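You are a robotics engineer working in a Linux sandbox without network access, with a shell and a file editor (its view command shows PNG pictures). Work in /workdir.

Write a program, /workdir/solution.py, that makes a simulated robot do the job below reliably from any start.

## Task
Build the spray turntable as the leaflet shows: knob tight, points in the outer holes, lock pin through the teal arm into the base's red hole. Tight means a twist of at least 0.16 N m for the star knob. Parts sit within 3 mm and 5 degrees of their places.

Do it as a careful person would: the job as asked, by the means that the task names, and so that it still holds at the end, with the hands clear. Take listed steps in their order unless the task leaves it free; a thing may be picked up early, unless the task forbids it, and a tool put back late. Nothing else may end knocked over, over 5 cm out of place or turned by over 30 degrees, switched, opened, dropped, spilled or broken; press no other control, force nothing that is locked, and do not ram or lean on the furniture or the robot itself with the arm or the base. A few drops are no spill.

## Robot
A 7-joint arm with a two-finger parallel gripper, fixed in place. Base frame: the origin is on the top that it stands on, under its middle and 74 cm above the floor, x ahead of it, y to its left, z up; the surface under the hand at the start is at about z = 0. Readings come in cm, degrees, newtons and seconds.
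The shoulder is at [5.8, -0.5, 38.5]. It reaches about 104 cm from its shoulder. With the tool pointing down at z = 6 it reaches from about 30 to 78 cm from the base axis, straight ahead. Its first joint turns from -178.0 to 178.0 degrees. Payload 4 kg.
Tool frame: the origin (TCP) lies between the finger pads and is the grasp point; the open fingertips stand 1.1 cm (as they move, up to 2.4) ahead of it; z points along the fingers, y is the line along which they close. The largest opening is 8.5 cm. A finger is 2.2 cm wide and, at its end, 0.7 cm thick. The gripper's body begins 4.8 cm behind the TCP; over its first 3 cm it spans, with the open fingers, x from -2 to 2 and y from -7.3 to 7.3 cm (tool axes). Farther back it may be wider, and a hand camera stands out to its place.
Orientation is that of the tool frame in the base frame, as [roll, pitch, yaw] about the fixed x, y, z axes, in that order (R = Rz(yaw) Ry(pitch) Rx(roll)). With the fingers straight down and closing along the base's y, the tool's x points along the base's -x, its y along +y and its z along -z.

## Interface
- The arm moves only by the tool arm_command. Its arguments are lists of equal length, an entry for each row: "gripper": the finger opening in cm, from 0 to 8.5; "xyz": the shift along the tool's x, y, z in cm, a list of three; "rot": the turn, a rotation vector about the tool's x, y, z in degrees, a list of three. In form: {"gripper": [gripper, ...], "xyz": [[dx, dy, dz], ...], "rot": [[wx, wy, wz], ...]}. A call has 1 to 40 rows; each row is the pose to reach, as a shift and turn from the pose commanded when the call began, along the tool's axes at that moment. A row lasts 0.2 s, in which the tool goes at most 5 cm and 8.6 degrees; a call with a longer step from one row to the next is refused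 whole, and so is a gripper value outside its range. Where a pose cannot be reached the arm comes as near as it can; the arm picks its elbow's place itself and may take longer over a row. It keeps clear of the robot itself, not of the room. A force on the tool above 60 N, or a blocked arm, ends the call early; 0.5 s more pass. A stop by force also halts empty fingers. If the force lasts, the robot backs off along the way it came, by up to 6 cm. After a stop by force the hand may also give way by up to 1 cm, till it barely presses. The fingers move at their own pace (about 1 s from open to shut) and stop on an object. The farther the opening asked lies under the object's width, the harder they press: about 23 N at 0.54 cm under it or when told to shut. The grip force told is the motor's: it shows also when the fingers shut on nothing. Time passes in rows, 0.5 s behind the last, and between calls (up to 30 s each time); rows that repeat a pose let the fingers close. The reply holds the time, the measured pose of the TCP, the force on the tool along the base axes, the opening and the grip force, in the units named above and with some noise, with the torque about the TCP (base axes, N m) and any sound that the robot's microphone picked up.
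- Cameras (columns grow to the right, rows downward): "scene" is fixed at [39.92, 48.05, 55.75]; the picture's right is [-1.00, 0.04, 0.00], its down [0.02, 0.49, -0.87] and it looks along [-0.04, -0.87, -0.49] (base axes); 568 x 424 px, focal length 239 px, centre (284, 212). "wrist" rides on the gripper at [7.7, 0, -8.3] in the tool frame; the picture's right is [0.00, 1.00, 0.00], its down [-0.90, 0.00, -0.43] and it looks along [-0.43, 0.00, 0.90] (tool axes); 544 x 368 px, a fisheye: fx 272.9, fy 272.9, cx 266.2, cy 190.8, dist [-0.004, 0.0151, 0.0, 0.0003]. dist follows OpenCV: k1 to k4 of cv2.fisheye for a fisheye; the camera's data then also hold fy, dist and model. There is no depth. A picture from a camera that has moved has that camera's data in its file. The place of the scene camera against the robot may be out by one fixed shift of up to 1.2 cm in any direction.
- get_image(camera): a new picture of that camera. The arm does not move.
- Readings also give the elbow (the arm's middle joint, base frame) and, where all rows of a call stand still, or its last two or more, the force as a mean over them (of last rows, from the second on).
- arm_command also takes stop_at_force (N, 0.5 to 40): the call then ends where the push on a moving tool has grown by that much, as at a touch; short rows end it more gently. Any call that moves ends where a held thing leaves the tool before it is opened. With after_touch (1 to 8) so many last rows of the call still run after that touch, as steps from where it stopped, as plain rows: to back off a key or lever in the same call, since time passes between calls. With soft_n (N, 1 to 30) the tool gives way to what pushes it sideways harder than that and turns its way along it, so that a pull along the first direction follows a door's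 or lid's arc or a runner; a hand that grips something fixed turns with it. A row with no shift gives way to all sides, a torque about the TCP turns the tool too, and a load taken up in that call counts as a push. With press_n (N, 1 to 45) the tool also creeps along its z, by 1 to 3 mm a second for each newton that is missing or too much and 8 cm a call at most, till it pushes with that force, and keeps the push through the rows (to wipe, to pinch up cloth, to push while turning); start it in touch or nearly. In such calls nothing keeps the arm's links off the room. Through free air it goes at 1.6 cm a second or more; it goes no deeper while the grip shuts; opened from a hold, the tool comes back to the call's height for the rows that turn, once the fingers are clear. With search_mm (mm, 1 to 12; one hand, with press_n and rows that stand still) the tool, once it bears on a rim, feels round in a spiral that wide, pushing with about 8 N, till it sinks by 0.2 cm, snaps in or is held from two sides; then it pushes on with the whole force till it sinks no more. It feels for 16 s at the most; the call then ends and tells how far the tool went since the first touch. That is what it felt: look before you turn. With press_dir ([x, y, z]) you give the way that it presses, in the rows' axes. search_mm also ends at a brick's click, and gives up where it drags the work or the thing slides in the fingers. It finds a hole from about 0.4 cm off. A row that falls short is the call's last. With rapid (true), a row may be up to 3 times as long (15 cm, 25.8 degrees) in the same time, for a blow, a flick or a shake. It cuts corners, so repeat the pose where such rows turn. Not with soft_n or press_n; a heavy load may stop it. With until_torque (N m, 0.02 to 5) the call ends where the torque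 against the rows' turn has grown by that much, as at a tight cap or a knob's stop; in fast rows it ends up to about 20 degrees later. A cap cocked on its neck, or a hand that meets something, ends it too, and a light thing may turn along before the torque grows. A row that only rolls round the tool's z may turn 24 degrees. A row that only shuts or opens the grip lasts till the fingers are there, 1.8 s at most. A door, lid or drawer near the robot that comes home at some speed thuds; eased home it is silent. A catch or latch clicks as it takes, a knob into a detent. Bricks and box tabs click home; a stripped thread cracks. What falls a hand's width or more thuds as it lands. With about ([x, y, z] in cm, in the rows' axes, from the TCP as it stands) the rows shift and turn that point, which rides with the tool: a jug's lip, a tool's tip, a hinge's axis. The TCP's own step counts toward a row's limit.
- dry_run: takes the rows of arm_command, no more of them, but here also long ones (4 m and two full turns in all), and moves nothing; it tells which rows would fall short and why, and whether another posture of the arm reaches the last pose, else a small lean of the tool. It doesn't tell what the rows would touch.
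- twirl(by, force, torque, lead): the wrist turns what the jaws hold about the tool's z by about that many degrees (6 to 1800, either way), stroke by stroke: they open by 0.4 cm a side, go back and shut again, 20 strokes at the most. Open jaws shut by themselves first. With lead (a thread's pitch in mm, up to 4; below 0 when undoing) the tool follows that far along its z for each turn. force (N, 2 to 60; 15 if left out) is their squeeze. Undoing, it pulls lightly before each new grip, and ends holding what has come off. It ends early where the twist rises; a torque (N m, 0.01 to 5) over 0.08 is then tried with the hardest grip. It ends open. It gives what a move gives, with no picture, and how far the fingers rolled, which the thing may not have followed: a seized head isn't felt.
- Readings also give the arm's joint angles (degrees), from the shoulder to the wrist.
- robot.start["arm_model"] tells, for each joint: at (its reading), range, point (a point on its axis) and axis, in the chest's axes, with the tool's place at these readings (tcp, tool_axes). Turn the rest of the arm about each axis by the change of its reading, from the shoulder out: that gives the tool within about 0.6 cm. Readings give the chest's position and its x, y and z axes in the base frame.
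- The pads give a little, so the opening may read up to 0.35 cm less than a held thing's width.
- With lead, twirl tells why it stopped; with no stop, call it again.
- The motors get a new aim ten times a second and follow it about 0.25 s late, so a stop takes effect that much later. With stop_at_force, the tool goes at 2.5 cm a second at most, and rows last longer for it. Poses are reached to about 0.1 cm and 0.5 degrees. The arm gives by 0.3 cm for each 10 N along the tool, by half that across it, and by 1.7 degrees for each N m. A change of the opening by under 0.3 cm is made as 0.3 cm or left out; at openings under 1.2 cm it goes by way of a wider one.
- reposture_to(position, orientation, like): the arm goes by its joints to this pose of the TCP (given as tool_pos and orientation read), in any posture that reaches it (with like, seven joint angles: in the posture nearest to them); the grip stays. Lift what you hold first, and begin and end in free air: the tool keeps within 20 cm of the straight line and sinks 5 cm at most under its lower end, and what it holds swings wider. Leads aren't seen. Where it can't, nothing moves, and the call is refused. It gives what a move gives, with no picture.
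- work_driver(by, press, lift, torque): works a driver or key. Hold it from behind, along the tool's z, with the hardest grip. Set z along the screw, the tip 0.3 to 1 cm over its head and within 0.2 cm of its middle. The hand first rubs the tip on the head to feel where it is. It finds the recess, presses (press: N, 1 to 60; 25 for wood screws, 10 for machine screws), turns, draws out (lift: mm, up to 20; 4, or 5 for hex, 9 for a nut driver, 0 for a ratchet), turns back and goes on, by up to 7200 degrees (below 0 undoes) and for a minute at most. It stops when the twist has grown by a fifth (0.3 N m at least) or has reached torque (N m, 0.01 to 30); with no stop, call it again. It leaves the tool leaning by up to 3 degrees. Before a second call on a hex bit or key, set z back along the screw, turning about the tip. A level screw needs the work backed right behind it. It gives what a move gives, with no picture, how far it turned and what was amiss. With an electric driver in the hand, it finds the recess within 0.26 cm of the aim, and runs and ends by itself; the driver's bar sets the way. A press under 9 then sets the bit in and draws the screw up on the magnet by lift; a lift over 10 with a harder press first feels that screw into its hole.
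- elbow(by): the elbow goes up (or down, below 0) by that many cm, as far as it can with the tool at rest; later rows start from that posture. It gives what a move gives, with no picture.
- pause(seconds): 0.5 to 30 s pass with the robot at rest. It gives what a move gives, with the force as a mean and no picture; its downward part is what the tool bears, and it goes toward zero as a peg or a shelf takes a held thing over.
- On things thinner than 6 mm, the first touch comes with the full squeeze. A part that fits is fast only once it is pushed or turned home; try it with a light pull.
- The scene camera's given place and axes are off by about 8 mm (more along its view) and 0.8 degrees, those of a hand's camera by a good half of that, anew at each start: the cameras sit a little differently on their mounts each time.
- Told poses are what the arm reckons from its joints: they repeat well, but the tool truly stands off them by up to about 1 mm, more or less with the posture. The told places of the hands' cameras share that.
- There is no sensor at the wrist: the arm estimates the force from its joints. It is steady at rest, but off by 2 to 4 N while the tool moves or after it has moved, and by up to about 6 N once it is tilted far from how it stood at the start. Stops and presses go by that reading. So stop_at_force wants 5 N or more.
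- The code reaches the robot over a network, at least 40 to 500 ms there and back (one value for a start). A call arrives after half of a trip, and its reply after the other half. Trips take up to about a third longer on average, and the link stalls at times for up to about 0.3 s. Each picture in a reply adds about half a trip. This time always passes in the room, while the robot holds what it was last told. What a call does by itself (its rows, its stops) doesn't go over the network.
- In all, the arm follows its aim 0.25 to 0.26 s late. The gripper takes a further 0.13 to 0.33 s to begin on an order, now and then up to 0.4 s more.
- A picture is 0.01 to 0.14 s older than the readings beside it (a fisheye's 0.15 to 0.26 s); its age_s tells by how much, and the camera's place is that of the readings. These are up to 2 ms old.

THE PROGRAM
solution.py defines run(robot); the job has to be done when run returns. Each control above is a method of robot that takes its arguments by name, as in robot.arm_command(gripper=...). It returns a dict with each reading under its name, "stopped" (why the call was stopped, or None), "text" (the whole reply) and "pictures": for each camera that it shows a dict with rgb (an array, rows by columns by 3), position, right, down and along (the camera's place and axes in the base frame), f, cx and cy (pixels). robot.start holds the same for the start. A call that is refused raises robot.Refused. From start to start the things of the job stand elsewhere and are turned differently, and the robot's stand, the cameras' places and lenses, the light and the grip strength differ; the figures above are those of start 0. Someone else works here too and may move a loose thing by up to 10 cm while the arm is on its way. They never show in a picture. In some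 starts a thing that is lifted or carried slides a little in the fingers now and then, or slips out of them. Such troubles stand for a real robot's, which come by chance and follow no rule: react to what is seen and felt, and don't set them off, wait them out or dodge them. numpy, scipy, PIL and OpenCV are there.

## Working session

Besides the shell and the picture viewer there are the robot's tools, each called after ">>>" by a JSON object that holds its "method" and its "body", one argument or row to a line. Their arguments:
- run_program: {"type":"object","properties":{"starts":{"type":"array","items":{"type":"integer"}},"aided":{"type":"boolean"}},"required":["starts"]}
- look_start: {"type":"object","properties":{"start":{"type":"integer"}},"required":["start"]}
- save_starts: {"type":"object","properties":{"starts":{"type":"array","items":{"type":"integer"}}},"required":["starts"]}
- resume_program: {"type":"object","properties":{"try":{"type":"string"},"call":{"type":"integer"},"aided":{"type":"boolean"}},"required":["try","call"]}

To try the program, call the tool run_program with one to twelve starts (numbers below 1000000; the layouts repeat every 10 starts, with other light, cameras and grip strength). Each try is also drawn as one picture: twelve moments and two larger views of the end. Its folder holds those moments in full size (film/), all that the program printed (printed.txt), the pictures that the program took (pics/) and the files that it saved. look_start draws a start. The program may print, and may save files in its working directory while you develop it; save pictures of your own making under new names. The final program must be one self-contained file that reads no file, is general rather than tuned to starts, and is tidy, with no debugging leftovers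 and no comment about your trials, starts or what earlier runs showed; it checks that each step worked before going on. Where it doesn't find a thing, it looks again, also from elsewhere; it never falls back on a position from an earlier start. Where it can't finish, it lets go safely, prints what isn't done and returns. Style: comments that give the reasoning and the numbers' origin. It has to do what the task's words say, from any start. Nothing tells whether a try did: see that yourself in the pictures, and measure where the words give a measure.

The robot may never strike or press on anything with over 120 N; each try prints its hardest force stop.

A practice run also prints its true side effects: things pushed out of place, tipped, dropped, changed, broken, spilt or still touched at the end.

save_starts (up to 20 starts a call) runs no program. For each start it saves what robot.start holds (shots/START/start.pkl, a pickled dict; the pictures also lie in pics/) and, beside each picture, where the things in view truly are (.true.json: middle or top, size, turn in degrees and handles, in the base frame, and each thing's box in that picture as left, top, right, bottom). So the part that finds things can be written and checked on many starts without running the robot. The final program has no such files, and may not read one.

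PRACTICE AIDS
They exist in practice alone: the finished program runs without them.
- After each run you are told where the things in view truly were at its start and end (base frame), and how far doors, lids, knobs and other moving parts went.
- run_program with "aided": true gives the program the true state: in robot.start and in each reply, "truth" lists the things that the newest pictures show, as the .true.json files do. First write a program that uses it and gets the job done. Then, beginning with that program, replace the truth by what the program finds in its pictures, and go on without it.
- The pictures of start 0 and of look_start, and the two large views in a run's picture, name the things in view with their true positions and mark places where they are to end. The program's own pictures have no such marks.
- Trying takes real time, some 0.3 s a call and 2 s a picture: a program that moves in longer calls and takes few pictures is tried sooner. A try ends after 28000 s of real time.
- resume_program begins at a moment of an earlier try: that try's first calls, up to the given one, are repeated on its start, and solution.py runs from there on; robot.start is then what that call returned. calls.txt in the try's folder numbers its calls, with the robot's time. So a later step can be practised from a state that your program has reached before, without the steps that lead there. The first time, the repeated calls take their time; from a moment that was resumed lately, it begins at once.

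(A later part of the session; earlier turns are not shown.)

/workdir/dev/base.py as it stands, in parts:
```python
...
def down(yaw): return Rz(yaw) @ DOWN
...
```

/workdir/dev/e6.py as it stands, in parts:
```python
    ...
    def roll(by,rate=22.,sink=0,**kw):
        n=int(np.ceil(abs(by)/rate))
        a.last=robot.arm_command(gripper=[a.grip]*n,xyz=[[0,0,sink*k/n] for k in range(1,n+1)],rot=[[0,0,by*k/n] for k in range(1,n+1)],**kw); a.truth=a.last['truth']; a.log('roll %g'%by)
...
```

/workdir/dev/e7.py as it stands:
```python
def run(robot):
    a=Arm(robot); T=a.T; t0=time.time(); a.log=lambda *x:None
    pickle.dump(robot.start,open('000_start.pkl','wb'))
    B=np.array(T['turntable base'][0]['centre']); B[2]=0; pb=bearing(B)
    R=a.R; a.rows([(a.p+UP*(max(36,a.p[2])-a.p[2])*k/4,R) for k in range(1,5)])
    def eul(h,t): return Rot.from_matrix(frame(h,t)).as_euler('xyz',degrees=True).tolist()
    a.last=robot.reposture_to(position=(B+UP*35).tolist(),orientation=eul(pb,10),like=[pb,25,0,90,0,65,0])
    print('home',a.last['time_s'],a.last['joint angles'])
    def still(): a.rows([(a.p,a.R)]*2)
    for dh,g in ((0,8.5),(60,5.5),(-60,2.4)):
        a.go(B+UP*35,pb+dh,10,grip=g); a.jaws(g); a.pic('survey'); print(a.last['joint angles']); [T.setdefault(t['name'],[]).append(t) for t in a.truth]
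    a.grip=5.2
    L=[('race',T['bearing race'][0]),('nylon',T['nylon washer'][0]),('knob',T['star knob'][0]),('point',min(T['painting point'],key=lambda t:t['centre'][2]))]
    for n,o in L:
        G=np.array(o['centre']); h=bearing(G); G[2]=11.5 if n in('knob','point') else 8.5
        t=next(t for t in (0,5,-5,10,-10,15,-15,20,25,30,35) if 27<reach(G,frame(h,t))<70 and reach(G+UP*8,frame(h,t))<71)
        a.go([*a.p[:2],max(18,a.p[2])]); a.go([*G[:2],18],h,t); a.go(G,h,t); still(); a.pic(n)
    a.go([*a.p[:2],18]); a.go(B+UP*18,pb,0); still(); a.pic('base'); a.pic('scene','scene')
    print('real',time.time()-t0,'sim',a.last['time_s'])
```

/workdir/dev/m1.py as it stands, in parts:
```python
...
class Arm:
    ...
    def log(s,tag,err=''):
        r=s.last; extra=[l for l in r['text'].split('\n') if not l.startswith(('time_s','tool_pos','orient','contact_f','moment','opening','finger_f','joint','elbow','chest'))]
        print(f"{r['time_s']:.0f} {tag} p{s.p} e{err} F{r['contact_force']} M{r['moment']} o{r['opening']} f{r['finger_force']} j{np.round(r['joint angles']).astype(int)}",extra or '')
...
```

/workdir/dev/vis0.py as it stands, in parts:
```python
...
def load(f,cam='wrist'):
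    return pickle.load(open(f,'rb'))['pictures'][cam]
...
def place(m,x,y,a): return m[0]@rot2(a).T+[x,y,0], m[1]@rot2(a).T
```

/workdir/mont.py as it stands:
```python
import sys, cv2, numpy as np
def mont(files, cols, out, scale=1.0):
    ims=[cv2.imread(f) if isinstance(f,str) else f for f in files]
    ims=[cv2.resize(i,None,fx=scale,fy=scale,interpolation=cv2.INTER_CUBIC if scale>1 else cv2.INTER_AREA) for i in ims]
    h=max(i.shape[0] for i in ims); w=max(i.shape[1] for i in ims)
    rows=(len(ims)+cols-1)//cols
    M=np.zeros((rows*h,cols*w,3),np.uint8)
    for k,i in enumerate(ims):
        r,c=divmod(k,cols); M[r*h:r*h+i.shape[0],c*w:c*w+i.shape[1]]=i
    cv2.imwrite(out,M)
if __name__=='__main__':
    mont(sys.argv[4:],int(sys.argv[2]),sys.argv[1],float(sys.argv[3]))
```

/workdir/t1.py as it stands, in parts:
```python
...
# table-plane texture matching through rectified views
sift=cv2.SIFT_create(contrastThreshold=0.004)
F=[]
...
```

```bash
cd /workdir && cat > src/a_shapes.py <<'E'
"""Build the spray turntable in the leaflet's order.

The hand camera finds every part by its colour and outline, and looks again before each grip
and each fit. A box model of the work place picks grips and ways that touch nothing. Each step
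is checked by what the fingers feel and by a picture; a step that fails is done again from a
fresh survey. Lengths are in cm, angles in degrees.
"""
import copy
import itertools

import cv2
import numpy as np
from scipy.spatial.transform import Rotation


class Setback(Exception):
    """A step did not work; the message says what was seen or felt."""


# ---------------------------------------------------------------------------------------------
# Poses. The jaws always close along a level line, so five numbers place the hand or a thing:
# x, y, z, heading and lean. The axes are forward, left and up; a lean raises the forward axis.
# The hand's forward axis points to its camera, and its up axis away from the fingertips.

UP = np.array([0.0, 0.0, 1.0])
AS_TOOL = np.diag([1.0, -1.0, -1.0])


def wrap(angle):
    return (angle + 180) % 360 - 180


def level(heading):
    a = np.radians(heading)
    return np.stack([np.cos(a), np.sin(a), 0 * a], -1)


def axes(pose):
    lean = np.radians(pose[..., 4:])
    ahead = level(pose[..., 3])
    return np.stack([ahead * np.cos(lean) + UP * np.sin(lean), level(pose[..., 3] + 90),
                     UP * np.cos(lean) - ahead * np.sin(lean)], -1)


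def pose_of(place, frame):
    heading = np.degrees(np.arctan2(-frame[0, 1], frame[1, 1]))
    return np.array([*place, heading, np.degrees(np.arctan2(frame[2, 0], frame[2, 2]))])


def to_world(pose, points):
    return np.asarray(points, float) @ axes(pose).swapaxes(-1, -2) + pose[..., None, :3]


def to_local(pose, points):
    return (points - pose[:3]) @ axes(pose)


def moved(pose, ahead=0.0, left=0.0, up=0.0, turn=0.0, lean=0.0):
    shift = ahead * level(pose[3]) + left * level(pose[3] + 90) + up * UP
    return pose + [*shift, turn, lean]


def flipped(pose):
    """The same place for a thing that looks alike from both ends."""
    return np.array([*pose[:3], pose[3] + 180, -pose[4]])


def hold_of(hand, pose):
    """A thing's pose as the hand sees it."""
    return np.array([*to_local(hand, pose[:3]), wrap(pose[3] - hand[3]), pose[4] - hand[4]])


def carried(hand, hold):
    return np.concatenate([to_world(hand, [hold[:3]])[..., 0, :], hand[..., 3:] + hold[3:]], -1)


def hand_for(pose, hold):
    """The hand's pose that brings a thing, so held, to this pose."""
    hand = np.array([0, 0, 0, *(pose[3:] - hold[3:])])
    hand[:3] = pose[:3] - axes(hand) @ hold[:3]
    return hand


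def apart(a, b):
    return np.linalg.norm(a[..., :2] - b[..., :2], axis=-1)


# ---------------------------------------------------------------------------------------------
# Shapes. A box is its middle, its half sizes and the radius of its upright corners. An edge is
# a row of points, each with its direction, its outward normal and the depth of the wall below.

def box(x0, x1, y0, y1, z0, z1, corner=0.0):
    low, high = np.sort([[x0, y0, z0], [x1, y1, z1]], 0)
    return np.array([*(high + low) / 2, *(high - low) / 2, corner])


def drum(radius, z0, z1, x=0.0, y=0.0):
    return box(x - radius, x + radius, y - radius, y + radius, z0, z1, radius)


def box_distance(b, points):
    q = np.abs(points - b[:3]) - b[3:6]
    x, y, z = q[..., 0] + b[6], q[..., 1] + b[6], q[..., 2]
    flat = np.hypot(np.maximum(x, 0), np.maximum(y, 0)) + np.minimum(np.maximum(x, y), 0) - b[6]
    return np.hypot(np.maximum(flat, 0), np.maximum(z, 0)) + np.minimum(np.maximum(flat, z), 0)


def box_skin(b, step):
    """Points on a box's surface, at most about a step apart."""
    ticks = [np.linspace(-1, 1, int(np.ceil(2 * half / step)) + 1) for half in b[3:6]]
    q = np.array([p for p in itertools.product(*ticks) if max(map(abs, p)) == 1])
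    if b[6]:
        q[:, :2] /= np.maximum(np.linalg.norm(q[:, :2], axis=1, keepdims=True), 1)
    return b[:3] + q * b[3:6]


def line(a, b, count, wall=0.0):
    """A straight edge; seen from above, its thing lies to the left of the way from a to b."""
    a, b = np.array(a, float), np.array(b, float)
    way = (b - a) / np.linalg.norm(b - a)
    points = a + (np.arange(count)[:, None] + 0.5) / count * (b - a)
    return np.hstack([points, np.tile([*way, *np.cross(way, UP), wall], (count, 1))])


def circle(radius, z, count, wall=0.0, x=0.0, hole=False):
    a = np.arange(count) * 360 / count
    points = level(a) * np.reshape(radius, (-1, 1)) + [x, 0, z]
    ways = np.roll(points, -1, 0) - np.roll(points, 1, 0)
    ways *= (-1 if hole else 1) / np.linalg.norm(ways, axis=1, keepdims=True)
    return np.hstack([points, ways, np.cross(ways, UP), np.full((count, 1), wall)])


def rectangle(half_x, half_y, z, counts, wall):
    c = [(-half_x, -half_y, z), (half_x, -half_y, z), (half_x, half_y, z), (-half_x, half_y, z)]
    return np.vstack([line(c[k], c[(k + 1) % 4], counts[k % 2], wall) for k in range(4)])


def lathe(*profile):
    """Points on a convex body of revolution with this (radius, z) profile."""
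    return np.vstack([circle(radius, z, 36)[:, :3] for radius, z in profile])


def straddle(edge, *gaps):
    """Pairs of spots, one inside and one outside of an edge."""
    return np.vstack([np.hstack([edge[:, :3] - gap * edge[:, 6:9], edge[:, :3] + gap * edge[:, 6:9]])
                      for gap in gaps])


class Model:
    """What a kind of thing looks like, what room it takes and how it is gripped.

    boxes: its bulk. edges, hulls: its crisp edges and its round, convex bodies.
    spots: by paint, pairs of spots of which the first has that paint and the second has not.
    rests: how it can lie, as (height over its support, lean, lowest and highest such support).
    period: the turn after which it looks the same, 0 if it is round. grain: the search step.
    width: across the grip. bite: how far the fingertips should reach past its origin.
    """

    def __init__(self, name, boxes, edges=(), hulls=(), spots=None, rests=(), period=0, grain=1.0,
                 width=0.0, bite=0.0):
        self.name, self.boxes, self.hulls, self.spots = name, boxes, hulls, spots
        self.edges = np.vstack([np.empty((0, 10)), *edges])
        self.rests, self.period, self.grain = rests, period, grain
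        self.width, self.bite = width, bite
        self.skin = np.vstack([box_skin(b, 1.7) for b in boxes]) if width else None


# All sizes of the job's things are measured from close pictures of the hand camera. The origin
# of a part is where it is gripped; that of the other things is on the table.

HOLE = 0.41                        # radius of the holes for the pin and the points
RED_HOLE, OUTER_HOLE = 5.5, 15.0   # their distances from the spindle
DISC_TOP, HUB_TOP, CROSS_TOP, STUD_TOP = 1.5, 3.2, 6.3, 8.1

BASE = Model(
    "base", [drum(8.5, 0, DISC_TOP), drum(2.2, DISC_TOP, HUB_TOP), drum(1.0, HUB_TOP, 6.75),
             drum(0.4, 6.75, STUD_TOP)],
    [circle(8.5, DISC_TOP, 120, 1.05), circle(1.2, DISC_TOP, 24, x=RED_HOLE),
     circle(HOLE, DISC_TOP, 8, x=RED_HOLE)],
    spots={"dark": straddle(circle(8.5, 1.2, 18), 0.6, 1.5, 3.0),
           "red": straddle(circle(1.5, DISC_TOP, 8, x=RED_HOLE), 0.7)},
    rests=[(0, 0, 0, 0)], period=360, grain=1.5)

BOARD = Model(
    "bearing board", [box(-8, 8, -7, 7, 0, 0.7)] + [
        box(x - 1.1, x + 1.1, y - 2, y + 2, 0.7, 1.6) for x in (-4, 4) for y in (-3.6, 3.6)],
    [rectangle(8, 7, 0.7, (20, 20), 0.7)],
    spots={"wood": straddle(rectangle(8, 7, 0.6, (6, 6), 0), 0.4, 1.0)},
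    rests=[(0, 0, 0, 0)], period=180, grain=1.2)

BLOCK = Model(
    "point block", [box(-8.5, 8.5, -6, 6, 0, 2.4)], [rectangle(8.5, 6, 2.4, (20, 16), 2.4)],
    spots={"warm": straddle(rectangle(8.5, 6, 1.6, (6, 5), 0), 0.6, 1.4)},
    rests=[(0, 0, 0, 0)], period=180, grain=1.2)


def ring_model(name, radius, thickness, bite, paint):
    top = thickness / 2
    spots = [straddle(circle(radius, top / 2, 16), 0.14, 0.35),
             straddle(circle(1.04, top / 2, 12, hole=True), 0.35)]
    return Model(name, [drum(radius, -top, top)],
                 [circle(radius, top, 48, thickness), circle(1.04, top, 32, thickness, hole=True)],
                 spots={paint: np.vstack(spots)}, rests=[(top, 0, 0, 7)], grain=0.3,
                 width=2 * radius, bite=top + bite)


# The rails leave 0.9 cm under a ring, so the fingertips can reach 0.6 cm below it. The washer
# is set down on the cross, where they can't: it is gripped less deep.
RACE = ring_model("bearing race", 1.98, 0.4, 0.6, "contrast")
CAGE = ring_model("roller cage", 1.94, 0.5, 0.6, "contrast")
NYLON = ring_model("nylon washer", 2.2, 0.4, 0.25, "contrast")


def arm_model(name, paint, bore_height, holes):
    rim = rectangle(17, 2, 0.9, (56, 6), 1.8)
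    edges = [rim[np.abs(rim[:, 0]) > 2.4], circle(1.04, bore_height, 24)]
    edges += [circle(HOLE, 0.9, 12, x=side * x) for x in holes for side in (1, -1)]
    return Model(name, [box(-17, 17, -2, 2, -0.9, 0.9)], edges,
                 spots={paint: straddle(rectangle(17, 2, 0.6, (10, 3), 0), 0.6, 1.5)},
                 rests=[(0.9, 0, 0, 2.5)], period=180, grain=1.2, width=4.0, bite=0.7)


TEAL = arm_model("teal arm", "teal", 0.0, (RED_HOLE, 11, OUTER_HOLE))
WOOD = arm_model("wooden arm", "wood", 0.9, (11, OUTER_HOLE))

KNOB_DROP, PIN_DROP, PEG_DROP = 2.2, 6.7, 2.1   # from the origin down to the lower end

KNOB = Model(
    "star knob", [drum(2.35, -0.6, 0.6), drum(1.25, -KNOB_DROP, -0.6)],
    [circle(2.2 + 0.15 * np.cos(np.arange(72) * np.pi / 6), 0.25, 72, 0.5)],
    spots={"dark": straddle(circle(2.2, 0, 16), 0.4, 1.2)},
    rests=[(KNOB_DROP, 0, 0, 7)], period=60, grain=0.5, width=4.68, bite=0.8)

PIN = Model(
    "lock pin", [drum(0.9, -1.1, 1.2), drum(0.37, -PIN_DROP, -1.1)],
    hulls=[lathe((0.9, -1.1), (0.9, 0.8), (0.6, 1.2)), lathe((0.37, -1.1), (0.37, -PIN_DROP + 0.2), (0.2, -PIN_DROP))],
    spots={"red": np.vstack([straddle(circle(r, z, 6), gap) for r, z, gap in
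                             ((1.1, -0.8, 0.5), (1.1, 0.7, 0.5), (1.0, 0, 0.9))])},
    rests=[(PIN_DROP - 2.0, 0, 2.3, 2.5), (0.98, 85, 0, 7)], grain=0.4, width=1.8, bite=1.0)

POINT = Model(
    "painting point", [drum(1.2, -0.6, 1.2), drum(0.7, 1.2, 3.4), drum(0.35, -PEG_DROP, -0.6)],
    hulls=[lathe((1.2, -0.6), (1.2, 0.6), (0.15, 3.4)), lathe((0.35, -0.6), (0.35, -PEG_DROP))],
    spots={"orange": np.vstack([straddle(circle(r, z, 6), gap) for r, z, gap in
                                ((1.3, -0.4, 0.4), (1.3, 0.5, 0.4), (1.0, 1.7, 0.6), (1.0, 2.8, 0.95),
                                 (1.0, -1.6, 0.95))])},
    rests=[(0.6, 0, 2.3, 7), (PEG_DROP, 0, 0, 2), (1.33, 111, 0, 7)], grain=0.4, width=2.4, bite=0.45)

# The leaflet is an A3 sheet on a prop, with its origin in the middle of its lower edge. Its
# boxes are 1.5 cm too large, as it is only found roughly. The wall is somewhere behind it.
SHEET = np.array([-13.4, 0, 26.5])
LEAFLET = Model(
    "leaflet", [box(-21, 1.5 + SHEET[0] * k / 8, -22.5, 22.5, 0, 1.5 + SHEET[2] * (k + 1) / 8)
                for k in range(8)] + [box(-60, -22, -150, 150, 0, 150)])

# The robot's own stand: foot, plate, column and pole.
STAND = Model("stand", [drum(13, 0, 6), box(-9, 12, -14, 21, 6, 10), drum(5, 10, 45, 6, 0),
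                        drum(3, 10, 100, -5.5, 17)])


def tip_reach(opening):
    """How far the fingertips stand ahead of the TCP: the fingers swing on links as they shut."""
    return float(np.interp(opening, [0, 2.4, 4, 5.5, 7, 8.5], [2.42, 2.4, 2.26, 2.01, 1.64, 1.12]))


def finger_model(opening):
    """Both fingers with their links, and the edges of the pads as the hand camera sees them."""
    y, tip = opening / 2, -tip_reach(opening)
    boxes, edges, spots = [], [], []
    for s in (1, -1):
        inner, outer, root = s * y, s * (y + 0.7), tip + 3.75
        boxes += [box(-1.1, 1.1, inner, outer, tip, root),
                  box(-1.1, 1.1, outer, s * (y + 1.5), tip + 1, root),
                  box(-1.4, 1.4, s * max(y - 0.1, 0), s * (y + 3.2), root, tip + 6),
                  box(-2, 2, s * min(y, 1.6), s * min(y + 4.6, 7.3), tip + 6, tip + 11)]
        edges += [line((1.1, inner + s * 0.15, tip), (1.1, outer - s * 0.1, tip), 5),
                  line((0.8, inner, tip), (-0.8, inner, tip), 10),
                  line((-1.1, inner, tip + 0.4), (-1.1, inner, root - 0.4), 14),
                  line((1.1, outer, tip + 0.2), (1.1, outer, tip + 1.0), 5),
                  line((1.1, inner + s * 0.25, root), (1.1, outer - s * 0.1, root), 4)]
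        for gap in (0.1, 0.3):
            spots += [[-1.1, inner + s * gap, z, -1.1, inner - s * gap, z] for z in (tip + 1, tip + 2.5)]
            spots += [[1.1 - gap, inner + s * w, tip + gap, 1.1 + gap, inner + s * w, tip - gap]
                      for w in (0.2, 0.5)]
    return Model("fingers", boxes, edges, spots={"shade": np.array(spots)}, width=8.5)


class Thing:
    def __init__(self, model, pose=None):
        self.model, self.pose = model, pose
        self.fitted = False

    def distance(self, points):
        local = to_local(self.pose, points)
        return np.min([box_distance(b, local) for b in self.model.boxes], 0)


def support(things, points):
    """The height of what a small thing would lie on at these places."""
    height = np.zeros(len(points))
    for thing in things:
        if thing.model in (BASE, BOARD, BLOCK, TEAL, WOOD):
            local = to_local(thing.pose, points) * [1, 1, 0]
            for b in thing.model.boxes[:1 if thing.model is BASE else None]:
                over = box_distance(b, local + UP * b[2]) < 0
                height[over] = np.maximum(height[over], thing.pose[2] + b[2] + b[5])
    return height


E
cat > src/b_vision.py <<'E'
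# ---------------------------------------------------------------------------------------------
# Pictures.

# The hand camera's nominal place and axes (right, down, along) on the hand, as the robot tells.
CAMERA_PLACE = np.array([7.68, 0, 8.25])
CAMERA_AXES = np.array([[0, -1, 0], [-0.9027, 0, 0.4303], [-0.4303, 0, -0.9027]]).T


def ramp(value, none, full):
    return np.clip((value - none) / (full - none), 0, 1)


class View:
    """One picture with its camera. The mount (a shift and a turn) corrects the told camera."""

    def __init__(self, picture, mount=np.zeros(6)):
        self.picture = picture
        told = np.array([picture["right"], picture["down"], picture["along"]]).T
        self.told = Rotation.from_matrix(told).as_matrix()
        frame = self.told @ CAMERA_AXES.T
        self.hand = pose_of(picture["position"] - frame @ CAMERA_PLACE, frame)
        self.set_mount(mount)
        rgb = cv2.GaussianBlur(picture["rgb"].astype(np.float32), (0, 0), 0.7) + 4
        rows, columns = np.indices(rgb.shape[:2])
        # The fisheye's picture is black beyond about 63 degrees from its axis.
        radius = np.hypot(columns - picture["cx"], rows - picture["cy"]) / picture["f"]
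        self.hidden = np.uint8((radius > 1.09) & ("dist" in picture))
        self.hidden[[0, -1]] = self.hidden[:, [0, -1]] = 1
        self.rgb = rgb / self.white(rgb)
        self.paints = self.sort_paints()

    def set_mount(self, mount):
        self.place = self.picture["position"] + self.told @ mount[:3]
        self.axes = self.told @ Rotation.from_rotvec(np.radians(mount[3:])).as_matrix()
        return self

    def white(self, rgb):
        """The table is neutral and the brightest large thing in reach: it shows the light."""
        reach = [level(a) * r for a in range(0, 360, 2) for r in range(20, 85)]
        column, row, seen = self.pixels(np.array(reach))
        colours = rgb[row[seen], column[seen]] if seen.sum() > 100 else rgb.reshape(-1, 3)
        bright = colours[:, 2] >= np.median(colours[:, 2])
        return np.median(colours[bright], 0)

    def sort_paints(self):
        """Maps from 0 to 1. Colour ratios don't change with the light; each limit lies midway
        between the ratios of the things that it has to tell apart."""
        r, g, b = np.log(self.rgb).transpose(2, 0, 1)
        red, blue, light = r - g, b - g, (r + g + b) / 3
        warm = ramp(blue, -0.09, -0.18)
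        detail = np.abs(light - cv2.GaussianBlur(light, (0, 0), 2.5))
        return {"teal": ramp(red, -0.2, -0.35),
                "warm": warm,
                "wood": warm * ramp(red, 0.5, 0.35),
                "gold": ramp(blue, -0.38, -0.5) * ramp(red, 0.32, 0.22),
                "orange": ramp(red, 0.35, 0.52) * ramp(blue, -0.33, -0.5),
                "red": ramp(red, 0.25, 0.5) * ramp(blue + 0.5 * red, -0.05, 0.1),
                "dark": ramp(light, -0.3, -0.45) * ramp(blue, -0.13, -0.06) * ramp(abs(red), 0.3, 0.2),
                "shade": ramp(light, -0.3, -0.8),
                "print": ramp(cv2.GaussianBlur(detail, (0, 0), 4), 0.012, 0.035),
                "contrast": self.rgb}

    def project(self, points):
        q = (points - self.place) @ self.axes
        lens = self.picture
        if "dist" in lens:
            off_axis = np.hypot(q[..., 0], q[..., 1]) + 1e-9
            angle = np.arctan2(off_axis, q[..., 2])
            scale = angle * np.polyval([*lens["dist"][::-1], 1], angle ** 2) / off_axis
        else:
            scale = 1 / np.maximum(q[..., 2], 1e-3)
        return q[..., :2] * scale[..., None] * [lens["f"], lens.get("fy", lens["f"])] + [lens["cx"], lens["cy"]]

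    def pixels(self, points):
        last = np.array(self.hidden.shape[::-1]) - 1
        uv = np.clip(np.rint(self.project(points)), 0, last).astype(int)
        return uv[..., 0], uv[..., 1], self.hidden[uv[..., 1], uv[..., 0]] == 0

    def hide(self, pose, boxes, margin=2):
        """Mark what these boxes cover in the picture as unknown."""
        for b in boxes:
            points = to_world(pose, box_skin(b, max(b[3:6]) / 2))
            points = points[(points - self.place) @ self.axes[:, 2] > 0.5]
            if len(points) > 2:
                hull = cv2.convexHull(np.int32(np.clip(self.project(points), -3000, 3000)))
                cv2.fillConvexPoly(self.hidden, hull, 1)
                cv2.polylines(self.hidden, [hull], True, 1, 2 * margin)

    def outline(self, model, pose, covers):
        """Points of the model that should show as edges, and their normals in the picture."""
        def pixel(points):
            return self.project(to_world(pose, points))

        top, way, out, wall = np.split(model.edges, [3, 6, 9], 1)
        foot = top - wall * UP
        way = pixel(top + 0.01 * way) - pixel(top)
        # A wall that faces the camera ends at its foot; its top blurs into that unless it is tall.
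        facing = (np.sum(out * (to_local(pose, self.place) - top), 1) > 0) & (wall[:, 0] > 0)
        (du, dv), (wu, wv) = (pixel(foot) - pixel(top)).T, way.T
        crisp = ~facing | (np.abs(du * wv - dv * wu) > 3 * np.hypot(wu, wv))
        points, ways = [top[crisp], foot[facing]], [way[crisp], way[facing]]
        hulls = [cv2.convexHull(np.float32(pixel(body)), returnPoints=False)[:, 0] for body in model.hulls]
        for body, hull in zip(model.hulls, hulls):
            loop = body[[*hull, hull[0]]]
            run = np.cumsum([0, *np.linalg.norm(np.diff(pixel(loop), axis=0), axis=1)])
            at = np.arange(0.5, run[-1] - 0.5, 2.0)
            here, onward = (np.stack([np.interp(s, run, c) for c in loop.T], 1) for s in (at, at + 0.4))
            free = np.ones(len(at), bool)
            for other, corners in zip(model.hulls, hulls):
                if other is not body:
                    polygon = np.float32(pixel(other[corners]))
                    free &= [cv2.pointPolygonTest(polygon, tuple(p), True) < -1.5 for p in pixel(here)]
            points.append(here[free])
            ways.append((pixel(onward) - pixel(here))[free])
        points, ways = np.vstack(points), np.vstack(ways)
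        world = to_world(pose, points)
        seen = self.pixels(world)[2]
        sight = self.place - world
        sight /= np.linalg.norm(sight, axis=1, keepdims=True)
        rays = world[:, None] + sight[:, None] * np.arange(0.6, 12, 0.5)[:, None]
        for thing in covers:
            seen &= thing.distance(rays).min(1) > 0.1
        normals = ways[:, ::-1] * [1, -1] / (np.linalg.norm(ways, axis=1, keepdims=True) + 1e-12)
        return points[seen], normals[seen]

    def edge_offsets(self, pixels, normals, reach):
        """How far along each normal the best edge within reach lies; NaN where there is none."""
        if not len(pixels):
            return np.empty(0)
        steps = np.arange(-reach - 1, reach + 1.01, 0.25)
        across = pixels[:, None] + steps[:, None] * normals[:, None]
        beside = normals[:, None, ::-1] * [1, -1]
        profile = np.mean([cv2.remap(self.rgb, np.float32(across + k * beside), None, cv2.INTER_CUBIC,
                                     borderMode=cv2.BORDER_REPLICATE) for k in (-1, 0, 1)], 0)
        slope = np.linalg.norm(profile[:, 4:] - profile[:, :-4], axis=-1)
        before, at, after, steps = slope[:, :-2], slope[:, 1:-1], slope[:, 2:], steps[3:-3]
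        # A step of 2.5 % of the table's brightness per pixel stands clear of the cameras' grain.
        peaks = (at >= before) & (at > after) & (at > 0.025)
        merit = peaks * np.sqrt(at) * np.exp(-0.5 * (steps / reach) ** 2)
        best = np.arange(len(merit)), merit.argmax(1)
        bend = np.minimum(before[best] - 2 * at[best] + after[best], -1e-9)
        return np.where(merit[best] > 0, steps[best[1]] + 0.125 * (before[best] - after[best]) / bend, np.nan)


def likeness(model, poses, views):
    """From 0 to 1: how well the paints in the pictures agree with the model at each pose."""
    if len(poses) > 4000:
        return np.concatenate([likeness(model, part, views) for part in np.array_split(poses, 2)])
    total, count, spots = np.zeros(len(poses)), np.zeros(len(poses)), 0
    for paint, pairs in model.spots.items():
        points = to_world(poses, pairs.reshape(-1, 3))
        spots += len(pairs)
        for view in views:
            column, row, seen = view.pixels(points)
            values = view.paints[paint][row, column]
            step = values[:, ::2] - values[:, 1::2]
            if paint == "contrast":
                step = ramp(np.linalg.norm(step, axis=-1), 0.04, 0.2)
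            seen = seen[:, ::2] & seen[:, 1::2]
            total += (step * seen).sum(1)
            count += seen.sum(1)
    # A thing of which little is in view earns little.
    return total / np.maximum(count, 0.55 * spots)


def polish(model, pose, views, steps):
    """Climb to the best likeness nearby, by these steps (see moved) and then by finer ones."""
    moves = np.array(list(itertools.product(*[(0, -s, s) if s else (0,) for s in steps])))
    for scale in (1, 1, 0.5, 0.5, 0.25):
        poses = np.array([moved(pose, *move) for move in moves * scale])
        scores = likeness(model, poses, views)
        pose = poses[scores.argmax()]
    return scores.max(), pose


def search(model, views, middle, radius, others):
    """The likeliest poses of the model within a radius, best first, as (likeness, pose)."""
    ticks = np.arange(-int(radius / model.grain), int(radius / model.grain) + 1) * model.grain
    places = np.stack(np.meshgrid(ticks, ticks, [0.0]), -1).reshape(-1, 3)
    places = places[np.linalg.norm(places, axis=1) <= radius] + [*middle[:2], 0]
    floor = support(others, places) if model.width else np.zeros(len(places))
    if model in (TEAL, WOOD):
        floor[:] = 0
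    found = []
    for height, lean, lowest, highest in model.rests:
        seeds = (places + (floor + height)[:, None] * UP)[(floor >= lowest) & (floor <= highest)]
        for thing in others:
            if not thing.fitted or thing.model in (POINT, PIN, KNOB, NYLON):
                if bool(thing.model.width) == bool(model.width):
                    seeds = seeds[apart(seeds, thing.pose) > 1.8]
            if thing.model in (STAND, LEAFLET):
                seeds = seeds[thing.distance(seeds) > -0.5]
        period = 360 if lean else model.period
        turn = 10 if model.grain > 1 else 20
        paint = next(iter(model.spots))
        if paint != "contrast":
            # Only places with some of the paint about them are worth the full test.
            about = seeds[:, None] + model.spots[paint][::4, :3].clip(-2.5, 2.5) * [1, 1, 0]
            hits = np.zeros(len(seeds))
            for view in views:
                column, row, seen = view.pixels(about)
                hits = np.maximum(hits, (view.paints[paint][row, column] * seen).mean(1))
            seeds = seeds[hits > 0.25]
        poses = np.array([[*seed, heading, lean] for seed in seeds for heading in range(0, period or 1, turn)])
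        scores = likeness(model, poses, views) if len(poses) else np.zeros(1)
        for _ in range(3):
            if scores.max() > 0.15:
                best = poses[scores.argmax()]
                step = model.grain / 2
                found.append(polish(model, best, views, (step, step, 0, turn / 3 * bool(period), 0)))
                scores[apart(poses, best) < 3 * model.grain + 1] = 0
    return sorted(found, key=lambda pair: -pair[0])


def settle(scene, spread, covers=(), reaches=(5, 3, 2, 1.5)):
    """Fit models to the edges in pictures.

    scene(q) lists (view, model, pose) for the unknowns q, which are expected within their spread
    of 0. Returns q and the share of the visible outline that lies within a pixel of an edge.
    """
    q, spread = np.zeros(len(spread)), np.maximum(spread, 1e-4)
    for reach in reaches:
        marks, sought = [], 0
        for view, model, pose in scene(q):
            points, normals = view.outline(model, pose, covers)
            pixels = view.project(to_world(pose, points))
            offsets = view.edge_offsets(pixels, normals, reach)
            found = ~np.isnan(offsets)
            marks.append((points[found], normals[found], (np.sum(pixels * normals, 1) + offsets)[found]))
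            sought += len(points)

        def misfit(q):
            return np.concatenate([np.sum(view.project(to_world(pose, points)) * normals, 1) - edge
                                   for (view, _, pose), (points, normals, edge) in zip(scene(q), marks)])

        error = misfit(q)
        if len(error) < 12:
            return q, 0.0
        slopes = np.stack([misfit(q + step) - error for step in np.eye(len(q)) * 1e-3], 1) * 1e3
        for _ in range(5):
            # Neighbouring edge points err together, so the outline counts as a dozen readings
            # of 0.35 px for each picture. Stray edges are weighted down.
            weight = 100 * len(marks) / len(error) / (1 + (error / max(0.4, reach / 4)) ** 2)
            step = -np.linalg.solve(slopes.T * weight @ slopes + np.diag(spread ** -2.0),
                                    slopes.T @ (weight * error) + q / spread ** 2)
            q, error = q + step, error + slopes @ step
    return q, np.sum(np.abs(error) < 1) / sought


def fit(model, pose, views, spread, covers=()):
    q, share = settle(lambda q: [(view, model, moved(pose, *q)) for view in views], spread, covers)
    return moved(pose, *q), share


def calibrate(views, openings, base):
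    """The hand camera's true mount. The pads, which ride with it, fix its place; the base, seen
    from afar at several headings, fixes its turn."""
    fingers = [finger_model(opening) for opening in openings]
    shifts = [np.array([x, y, 0, 0, 0, 0]) for x in np.arange(-1.2, 1.21, 0.08) for y in np.arange(-1.2, 1.21, 0.08)]
    rough = max(shifts, key=lambda shift: sum(likeness(model, view.hand[None], [view.set_mount(shift)])[0]
                                              for view, model in zip(views, fingers)))

    def pads(q):
        return [(copy.copy(view).set_mount(rough + q[:6]), model, view.hand) for view, model in zip(views, fingers)]

    def pads_and_base(q):
        return pads(q) + [(view, BASE, moved(base, q[6], q[7], 0, q[8])) for view, _, _ in pads(q)]

    q, share = settle(pads, [0.4, 0.4, 0.4, 0.5, 0.5, 0.5], reaches=(6, 4, 3, 2))
    rough = rough + q
    base = polish(BASE, base, [view.set_mount(rough) for view in views], (0.5, 0.5, 0, 5, 0))[1]
    q, share = settle(pads_and_base, [0.3, 0.3, 0.3, 0.6, 0.6, 0.6, 1, 1, 10], reaches=(6, 4, 3, 2, 1.5, 1.5))
    return rough + q[:6], share


E
cat > tv.py <<'E'
import pickle,glob,time,sys
for f in ('a_shapes','b_vision'): exec(open(f'src/{f}.py').read())
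from mont import mont
np.set_printoptions(precision=2,suppress=True,linewidth=170)
NAMES={'turntable base':(BASE,-4.1),'lower cross arm':(TEAL,0),'upper cross arm':(WOOD,0),'bearing race':(RACE,0),'roller cage':(CAGE,0),'nylon washer':(NYLON,0),'star knob':(KNOB,.8),'lock pin':(PIN,2.7),'painting point':(POINT,-.7),'point block':(BLOCK,-1.2),'bearing board':(BOARD,-.8)}
def truth(L):
    T=[]
    for t in L:
        if t['name'] in NAMES:
            m,dz=NAMES[t['name']]; p=np.array([*t['centre'],t['yaw'],0.]); p[2]+=dz
            if abs(t.get('tilt',0))>40: p[4]=t['tilt']; p[2]-=dz
            if not any(x.model is m and apart(x.pose,p)<.5 for x in T): T.append(Thing(m,p))
    return T
def draw(v,things,covers=(),S=1):
    im=v.picture['rgb'][...,::-1].copy(); im[v.hidden>0]=im[v.hidden>0]*.6+[80,0,0]
    im=cv2.resize(im,None,fx=S,fy=S,interpolation=cv2.INTER_CUBIC)
    for m,p in things:
        P,n=v.outline(m,p,covers)
        for q in (v.project(to_world(p,P))+.5)*S-.5: cv2.circle(im,(int(round(q[0])),int(round(q[1]))),int(S>2),(0,255,0),-1)
    return im
def ld(f): return pickle.load(open(f,'rb'))
E
cat > t9.py <<'E'
exec(open('tv.py').read())
ims=[]; M={}
for s in range(20,30):
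    D=f'runs/009_start{s}/'; st=ld(D+'000_start.pkl'); R=[ld(f) for f in sorted(glob.glob(D+'00[123]*.pkl'))]
    T=truth(st['truth']+sum([r['truth'] for r in R],[])); B=[t for t in T if t.model is BASE][0]
    t0=time.time(); sv=View(st['pictures']['scene']); F=search(BASE,[sv],np.array([30,0]),70,[Thing(STAND,np.zeros(5))])
    print(s,'scene',[(round(a,2),b-B.pose) for a,b in F[:2]],round(time.time()-t0,1))
    V=[View(r['pictures']['wrist']) for r in R]; O=[r['state']['opening'] for r in R]
    b=search(BASE,V,F[0][1],5,[])[0][1]
    t0=time.time(); m,sh=calibrate(V,O,b); M[s]=m
    for v,o in zip(V,O): v.set_mount(m); v.hide(v.hand,finger_model(o).boxes)
    b,sh2=fit(BASE,b,V,(1,1,0,10,0)); print('   mount',m,round(sh,2),'base',b-B.pose,round(sh2,2),round(time.time()-t0,1))
    if s in(20,24,27): ims+=[draw(v,[(BASE,b)]) for v in V]
pickle.dump(M,open('v/mounts.pkl','wb')); mont(ims,3,'v/a.png')
E
python3 t9.py
```

```text
20 scene [(np.float64(0.87), array([  0.03,  -0.78,   0.  , 360.17,   0.  ])), (np.float64(0.38), array([-45.88, -10.54,   0.  ,  86.83,   0.  ]))] 0.5
   mount [ 0.06 -0.23  0.63  0.31 -0.18  0.59] 0.92 base [  0.07  -0.05  -0.   359.46   0.  ] 1.0 0.3
21 scene [(np.float64(0.98), array([0.41, 0.96, 0.  , 3.  , 0.  ])), (np.float64(0.48), array([ -13.79,  -55.81,    0.  , -112.83,    0.  ]))] 0.8
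   mount [-0.19 -0.21 -0.2  -0.   -0.21  0.16] 0.92 base [ 0.03  0.09 -0.    0.03 -0.  ] 1.0 0.3
22 scene [(np.float64(0.84), array([ 0.64, -0.37,  0.  ,  5.33,  0.  ])), (np.float64(0.38), array([  -6.09, -103.81,    0.  ,  -14.67,    0.  ]))] 0.8
   mount [-0.03 -0.04 -0.13 -0.4  -0.08 -0.36] 0.93 base [ 0.06  0.03 -0.    0.25  0.  ] 1.0 0.3
23 scene [(np.float64(0.9), array([ -0.5 ,  -1.5 ,   0.  , 365.33,   0.  ])), (np.float64(0.38), array([-43.74, -38.3 ,   0.  , 217.83,   0.  ]))] 0.6
   mount [-0.23 -0.11  0.35 -0.11 -0.4   0.57] 0.93 base [  0.14  -0.06  -0.   359.73  -0.  ] 1.0 0.3
24 scene [(np.float64(0.84), array([  0.16,   1.7 ,   0.  , 367.67,   0.  ])), (np.float64(0.51), array([-53.89,  17.37,   0.  , 276.83,   0.  ]))] 0.3
   mount [ 0.25  0.33 -1.19 -0.41 -0.25 -0.98] 0.9 base [  0.03   0.01  -0.   361.94  -0.  ] 1.0 0.3
25 scene [(np.float64(0.93), array([ -1.5 ,   1.8 ,   0.  , 358.33,   0.  ])), (np.float64(0.38), array([-45.44,  -9.1 ,   0.  , 224.17,   0.  ]))] 0.3
   mount [ 0.19  0.24  0.03 -0.1   0.22 -0.  ] 0.92 base [  0.05   0.01  -0.   360.32   0.  ] 1.0 0.3
26 scene [(np.float64(0.82), array([ 2.34, -1.63,  0.  ,  1.17,  0.  ])), (np.float64(0.36), array([-43.16,  17.02,   0.  , 126.17,   0.  ]))] 0.5
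   mount [ 0.15 -0.19  0.02 -0.35 -0.21 -0.31] 0.92 base [ 0.01  0.07 -0.    0.2   0.  ] 1.0 0.3
27 scene [(np.float64(0.91), array([-0.03, -0.47,  0.  , -5.67,  0.  ])), (np.float64(0.36), array([12.73, 29.6 ,  0.  ,  7.67,  0.  ]))] 0.5
   mount [-0.32 -0.48 -0.96 -0.53 -0.25 -0.74] 0.9 base [ 0.09  0.   -0.    0.92 -0.  ] 1.0 0.3
28 scene [(np.float64(0.85), array([  1.94,  -0.72,   0.  , 361.  ,   0.  ])), (np.float64(0.46), array([-17.51, -50.29,   0.  ,  38.5 ,   0.  ]))] 0.6
   mount [-0.33  0.48 -0.53 -0.15 -0.07  0.65] 0.92 base [ -0.07  -0.06  -0.   360.21   0.  ] 1.0 0.3
29 scene [(np.float64(0.78), array([-0.62, -0.91,  0.  ,  1.17,  0.  ])), (np.float64(0.4), array([  5.55,  68.81,   0.  , -22.17,   0.  ]))] 0.6
   mount [-0.11  0.05  0.29  0.17  0.49 -0.28] 0.92 base [ 0.02  0.05 -0.    0.53  0.  ] 1.0 0.3
```

View /workdir/v/a.png

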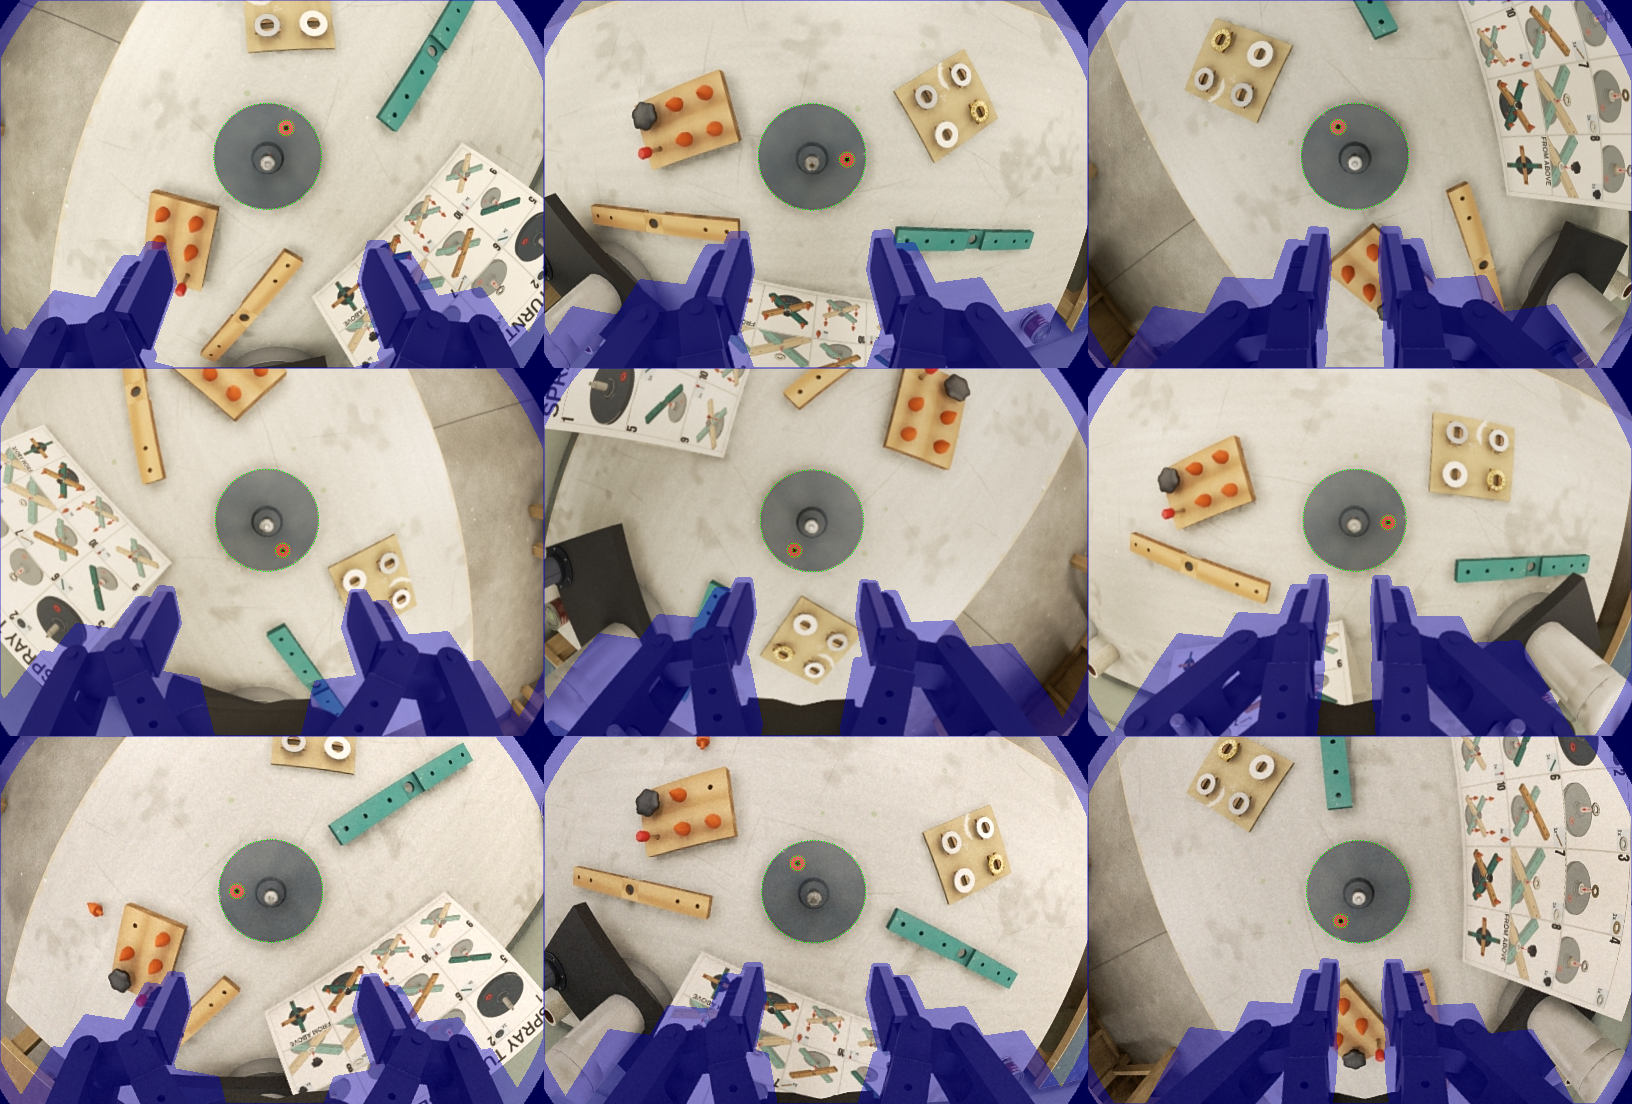

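```bash
cd /workdir && cat > t10.py <<'E'
exec(open('tv.py').read())
M=ld('v/mounts.pkl'); ims=[]
def sift_ba(V,m0):
    sift=cv2.SIFT_create(contrastThreshold=0.004); K=[]
    for v in V:
        g=cv2.cvtColor(v.picture['rgb'],cv2.COLOR_RGB2GRAY); mk=np.uint8((v.hidden==0)&(np.abs(np.log(v.rgb[...,0]/v.rgb[...,2]))<.1)&(v.rgb[...,1]>.6)); mk=cv2.erode(mk,np.ones((13,13)))
        K.append(sift.detectAndCompute(g,mk))
    def back(v,uv):
        L=v.picture; x=(uv-[L['cx'],L['cy']])/L['f']; td=np.linalg.norm(x,axis=1); th=td.copy()
        for _ in range(8): th=td/np.polyval([*L['dist'][::-1],1],th**2)
        d=np.c_[x*(np.sin(th)/td)[:,None],np.cos(th)]@v.axes.T; return v.place+d*(-v.place[2]/d[:,2])[:,None]
    P=[]
    for i in range(len(V)):
        for j in range(i):
            mm=[a for a,b in cv2.BFMatcher().knnMatch(K[i][1],K[j][1],k=2) if a.distance<.8*b.distance]
            if not mm: continue
            a=np.array([K[i][0][x.queryIdx].pt for x in mm])-.25; b=np.array([K[j][0][x.trainIdx].pt for x in mm])-.25
            ok=np.linalg.norm(back(V[i],a)-back(V[j],b),axis=1)<.8
            if ok.sum(): P.append((i,j,a[ok],b[ok]))
    from scipy.optimize import least_squares
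    def res(m):
        for v in V: v.set_mount(m)
        return np.concatenate([(V[j].project(back(V[i],a))-b).ravel() for i,j,a,b in P])
    r=least_squares(res,m0,loss='cauchy',f_scale=.5); return r.x,np.median(abs(r.fun)),len(r.fun)
for s in range(20,30):
    D=f'runs/009_start{s}/'; R=[ld(f) for f in sorted(glob.glob(D+'00[1-8]*.pkl'))]
    V=[View(r['pictures']['wrist'],M[s]) for r in R]; O=[r['state']['opening'] for r in R]
    if s in (24,27,20):
        for k in (0,2):
            ims.append(draw(V[k],[(finger_model(O[k]),V[k].hand)],S=3)[560:1000,450:1150])
    for v,o in zip(V,O): v.hide(v.hand,finger_model(o).boxes)
    print(s,M[s],*sift_ba(V,M[s]))
mont(ims,2,'v/a.png')
E
python3 t10.py
```

```text
20 [ 0.06 -0.23  0.63  0.31 -0.18  0.59] [ 0.05 -0.29  0.65  0.27 -0.16  0.35] 0.3097778739193586 1640
21 [-0.19 -0.21 -0.2  -0.   -0.21  0.16] [-0.22 -0.19 -0.26  0.03 -0.16  0.07] 0.330012019367544 1414
22 [-0.03 -0.04 -0.13 -0.4  -0.08 -0.36] [ 0.08 -0.13 -0.17 -0.5  -0.25 -0.16] 0.3722139524004149 626
23 [-0.23 -0.11  0.35 -0.11 -0.4   0.57] [-0.23 -0.2   0.27 -0.21 -0.43  0.61] 0.3368360917472444 1008
24 [ 0.25  0.33 -1.19 -0.41 -0.25 -0.98] [ 0.34  0.48 -1.23 -0.22 -0.57  0.22] 0.38254889955612725 706
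25 [ 0.19  0.24  0.03 -0.1   0.22 -0.  ] [ 0.25  0.18 -0.07 -0.17  0.17 -0.09] 0.3109064531997632 1560
26 [ 0.15 -0.19  0.02 -0.35 -0.21 -0.31] [ 0.09 -0.18  0.02 -0.28 -0.15 -0.36] 0.45862930530772417 484
27 [-0.32 -0.48 -0.96 -0.53 -0.25 -0.74] [-0.16 -0.29 -0.95 -0.28 -0.55 -0.03] 0.5172889088803174 328
28 [-0.33  0.48 -0.53 -0.15 -0.07  0.65] [-0.28  0.42 -0.57 -0.21 -0.11  0.54] 0.27910967767361683 2858
29 [-0.11  0.05  0.29  0.17  0.49 -0.28] [-0.1  -0.    0.22  0.12  0.45 -0.26] 0.4487139008249841 654
```

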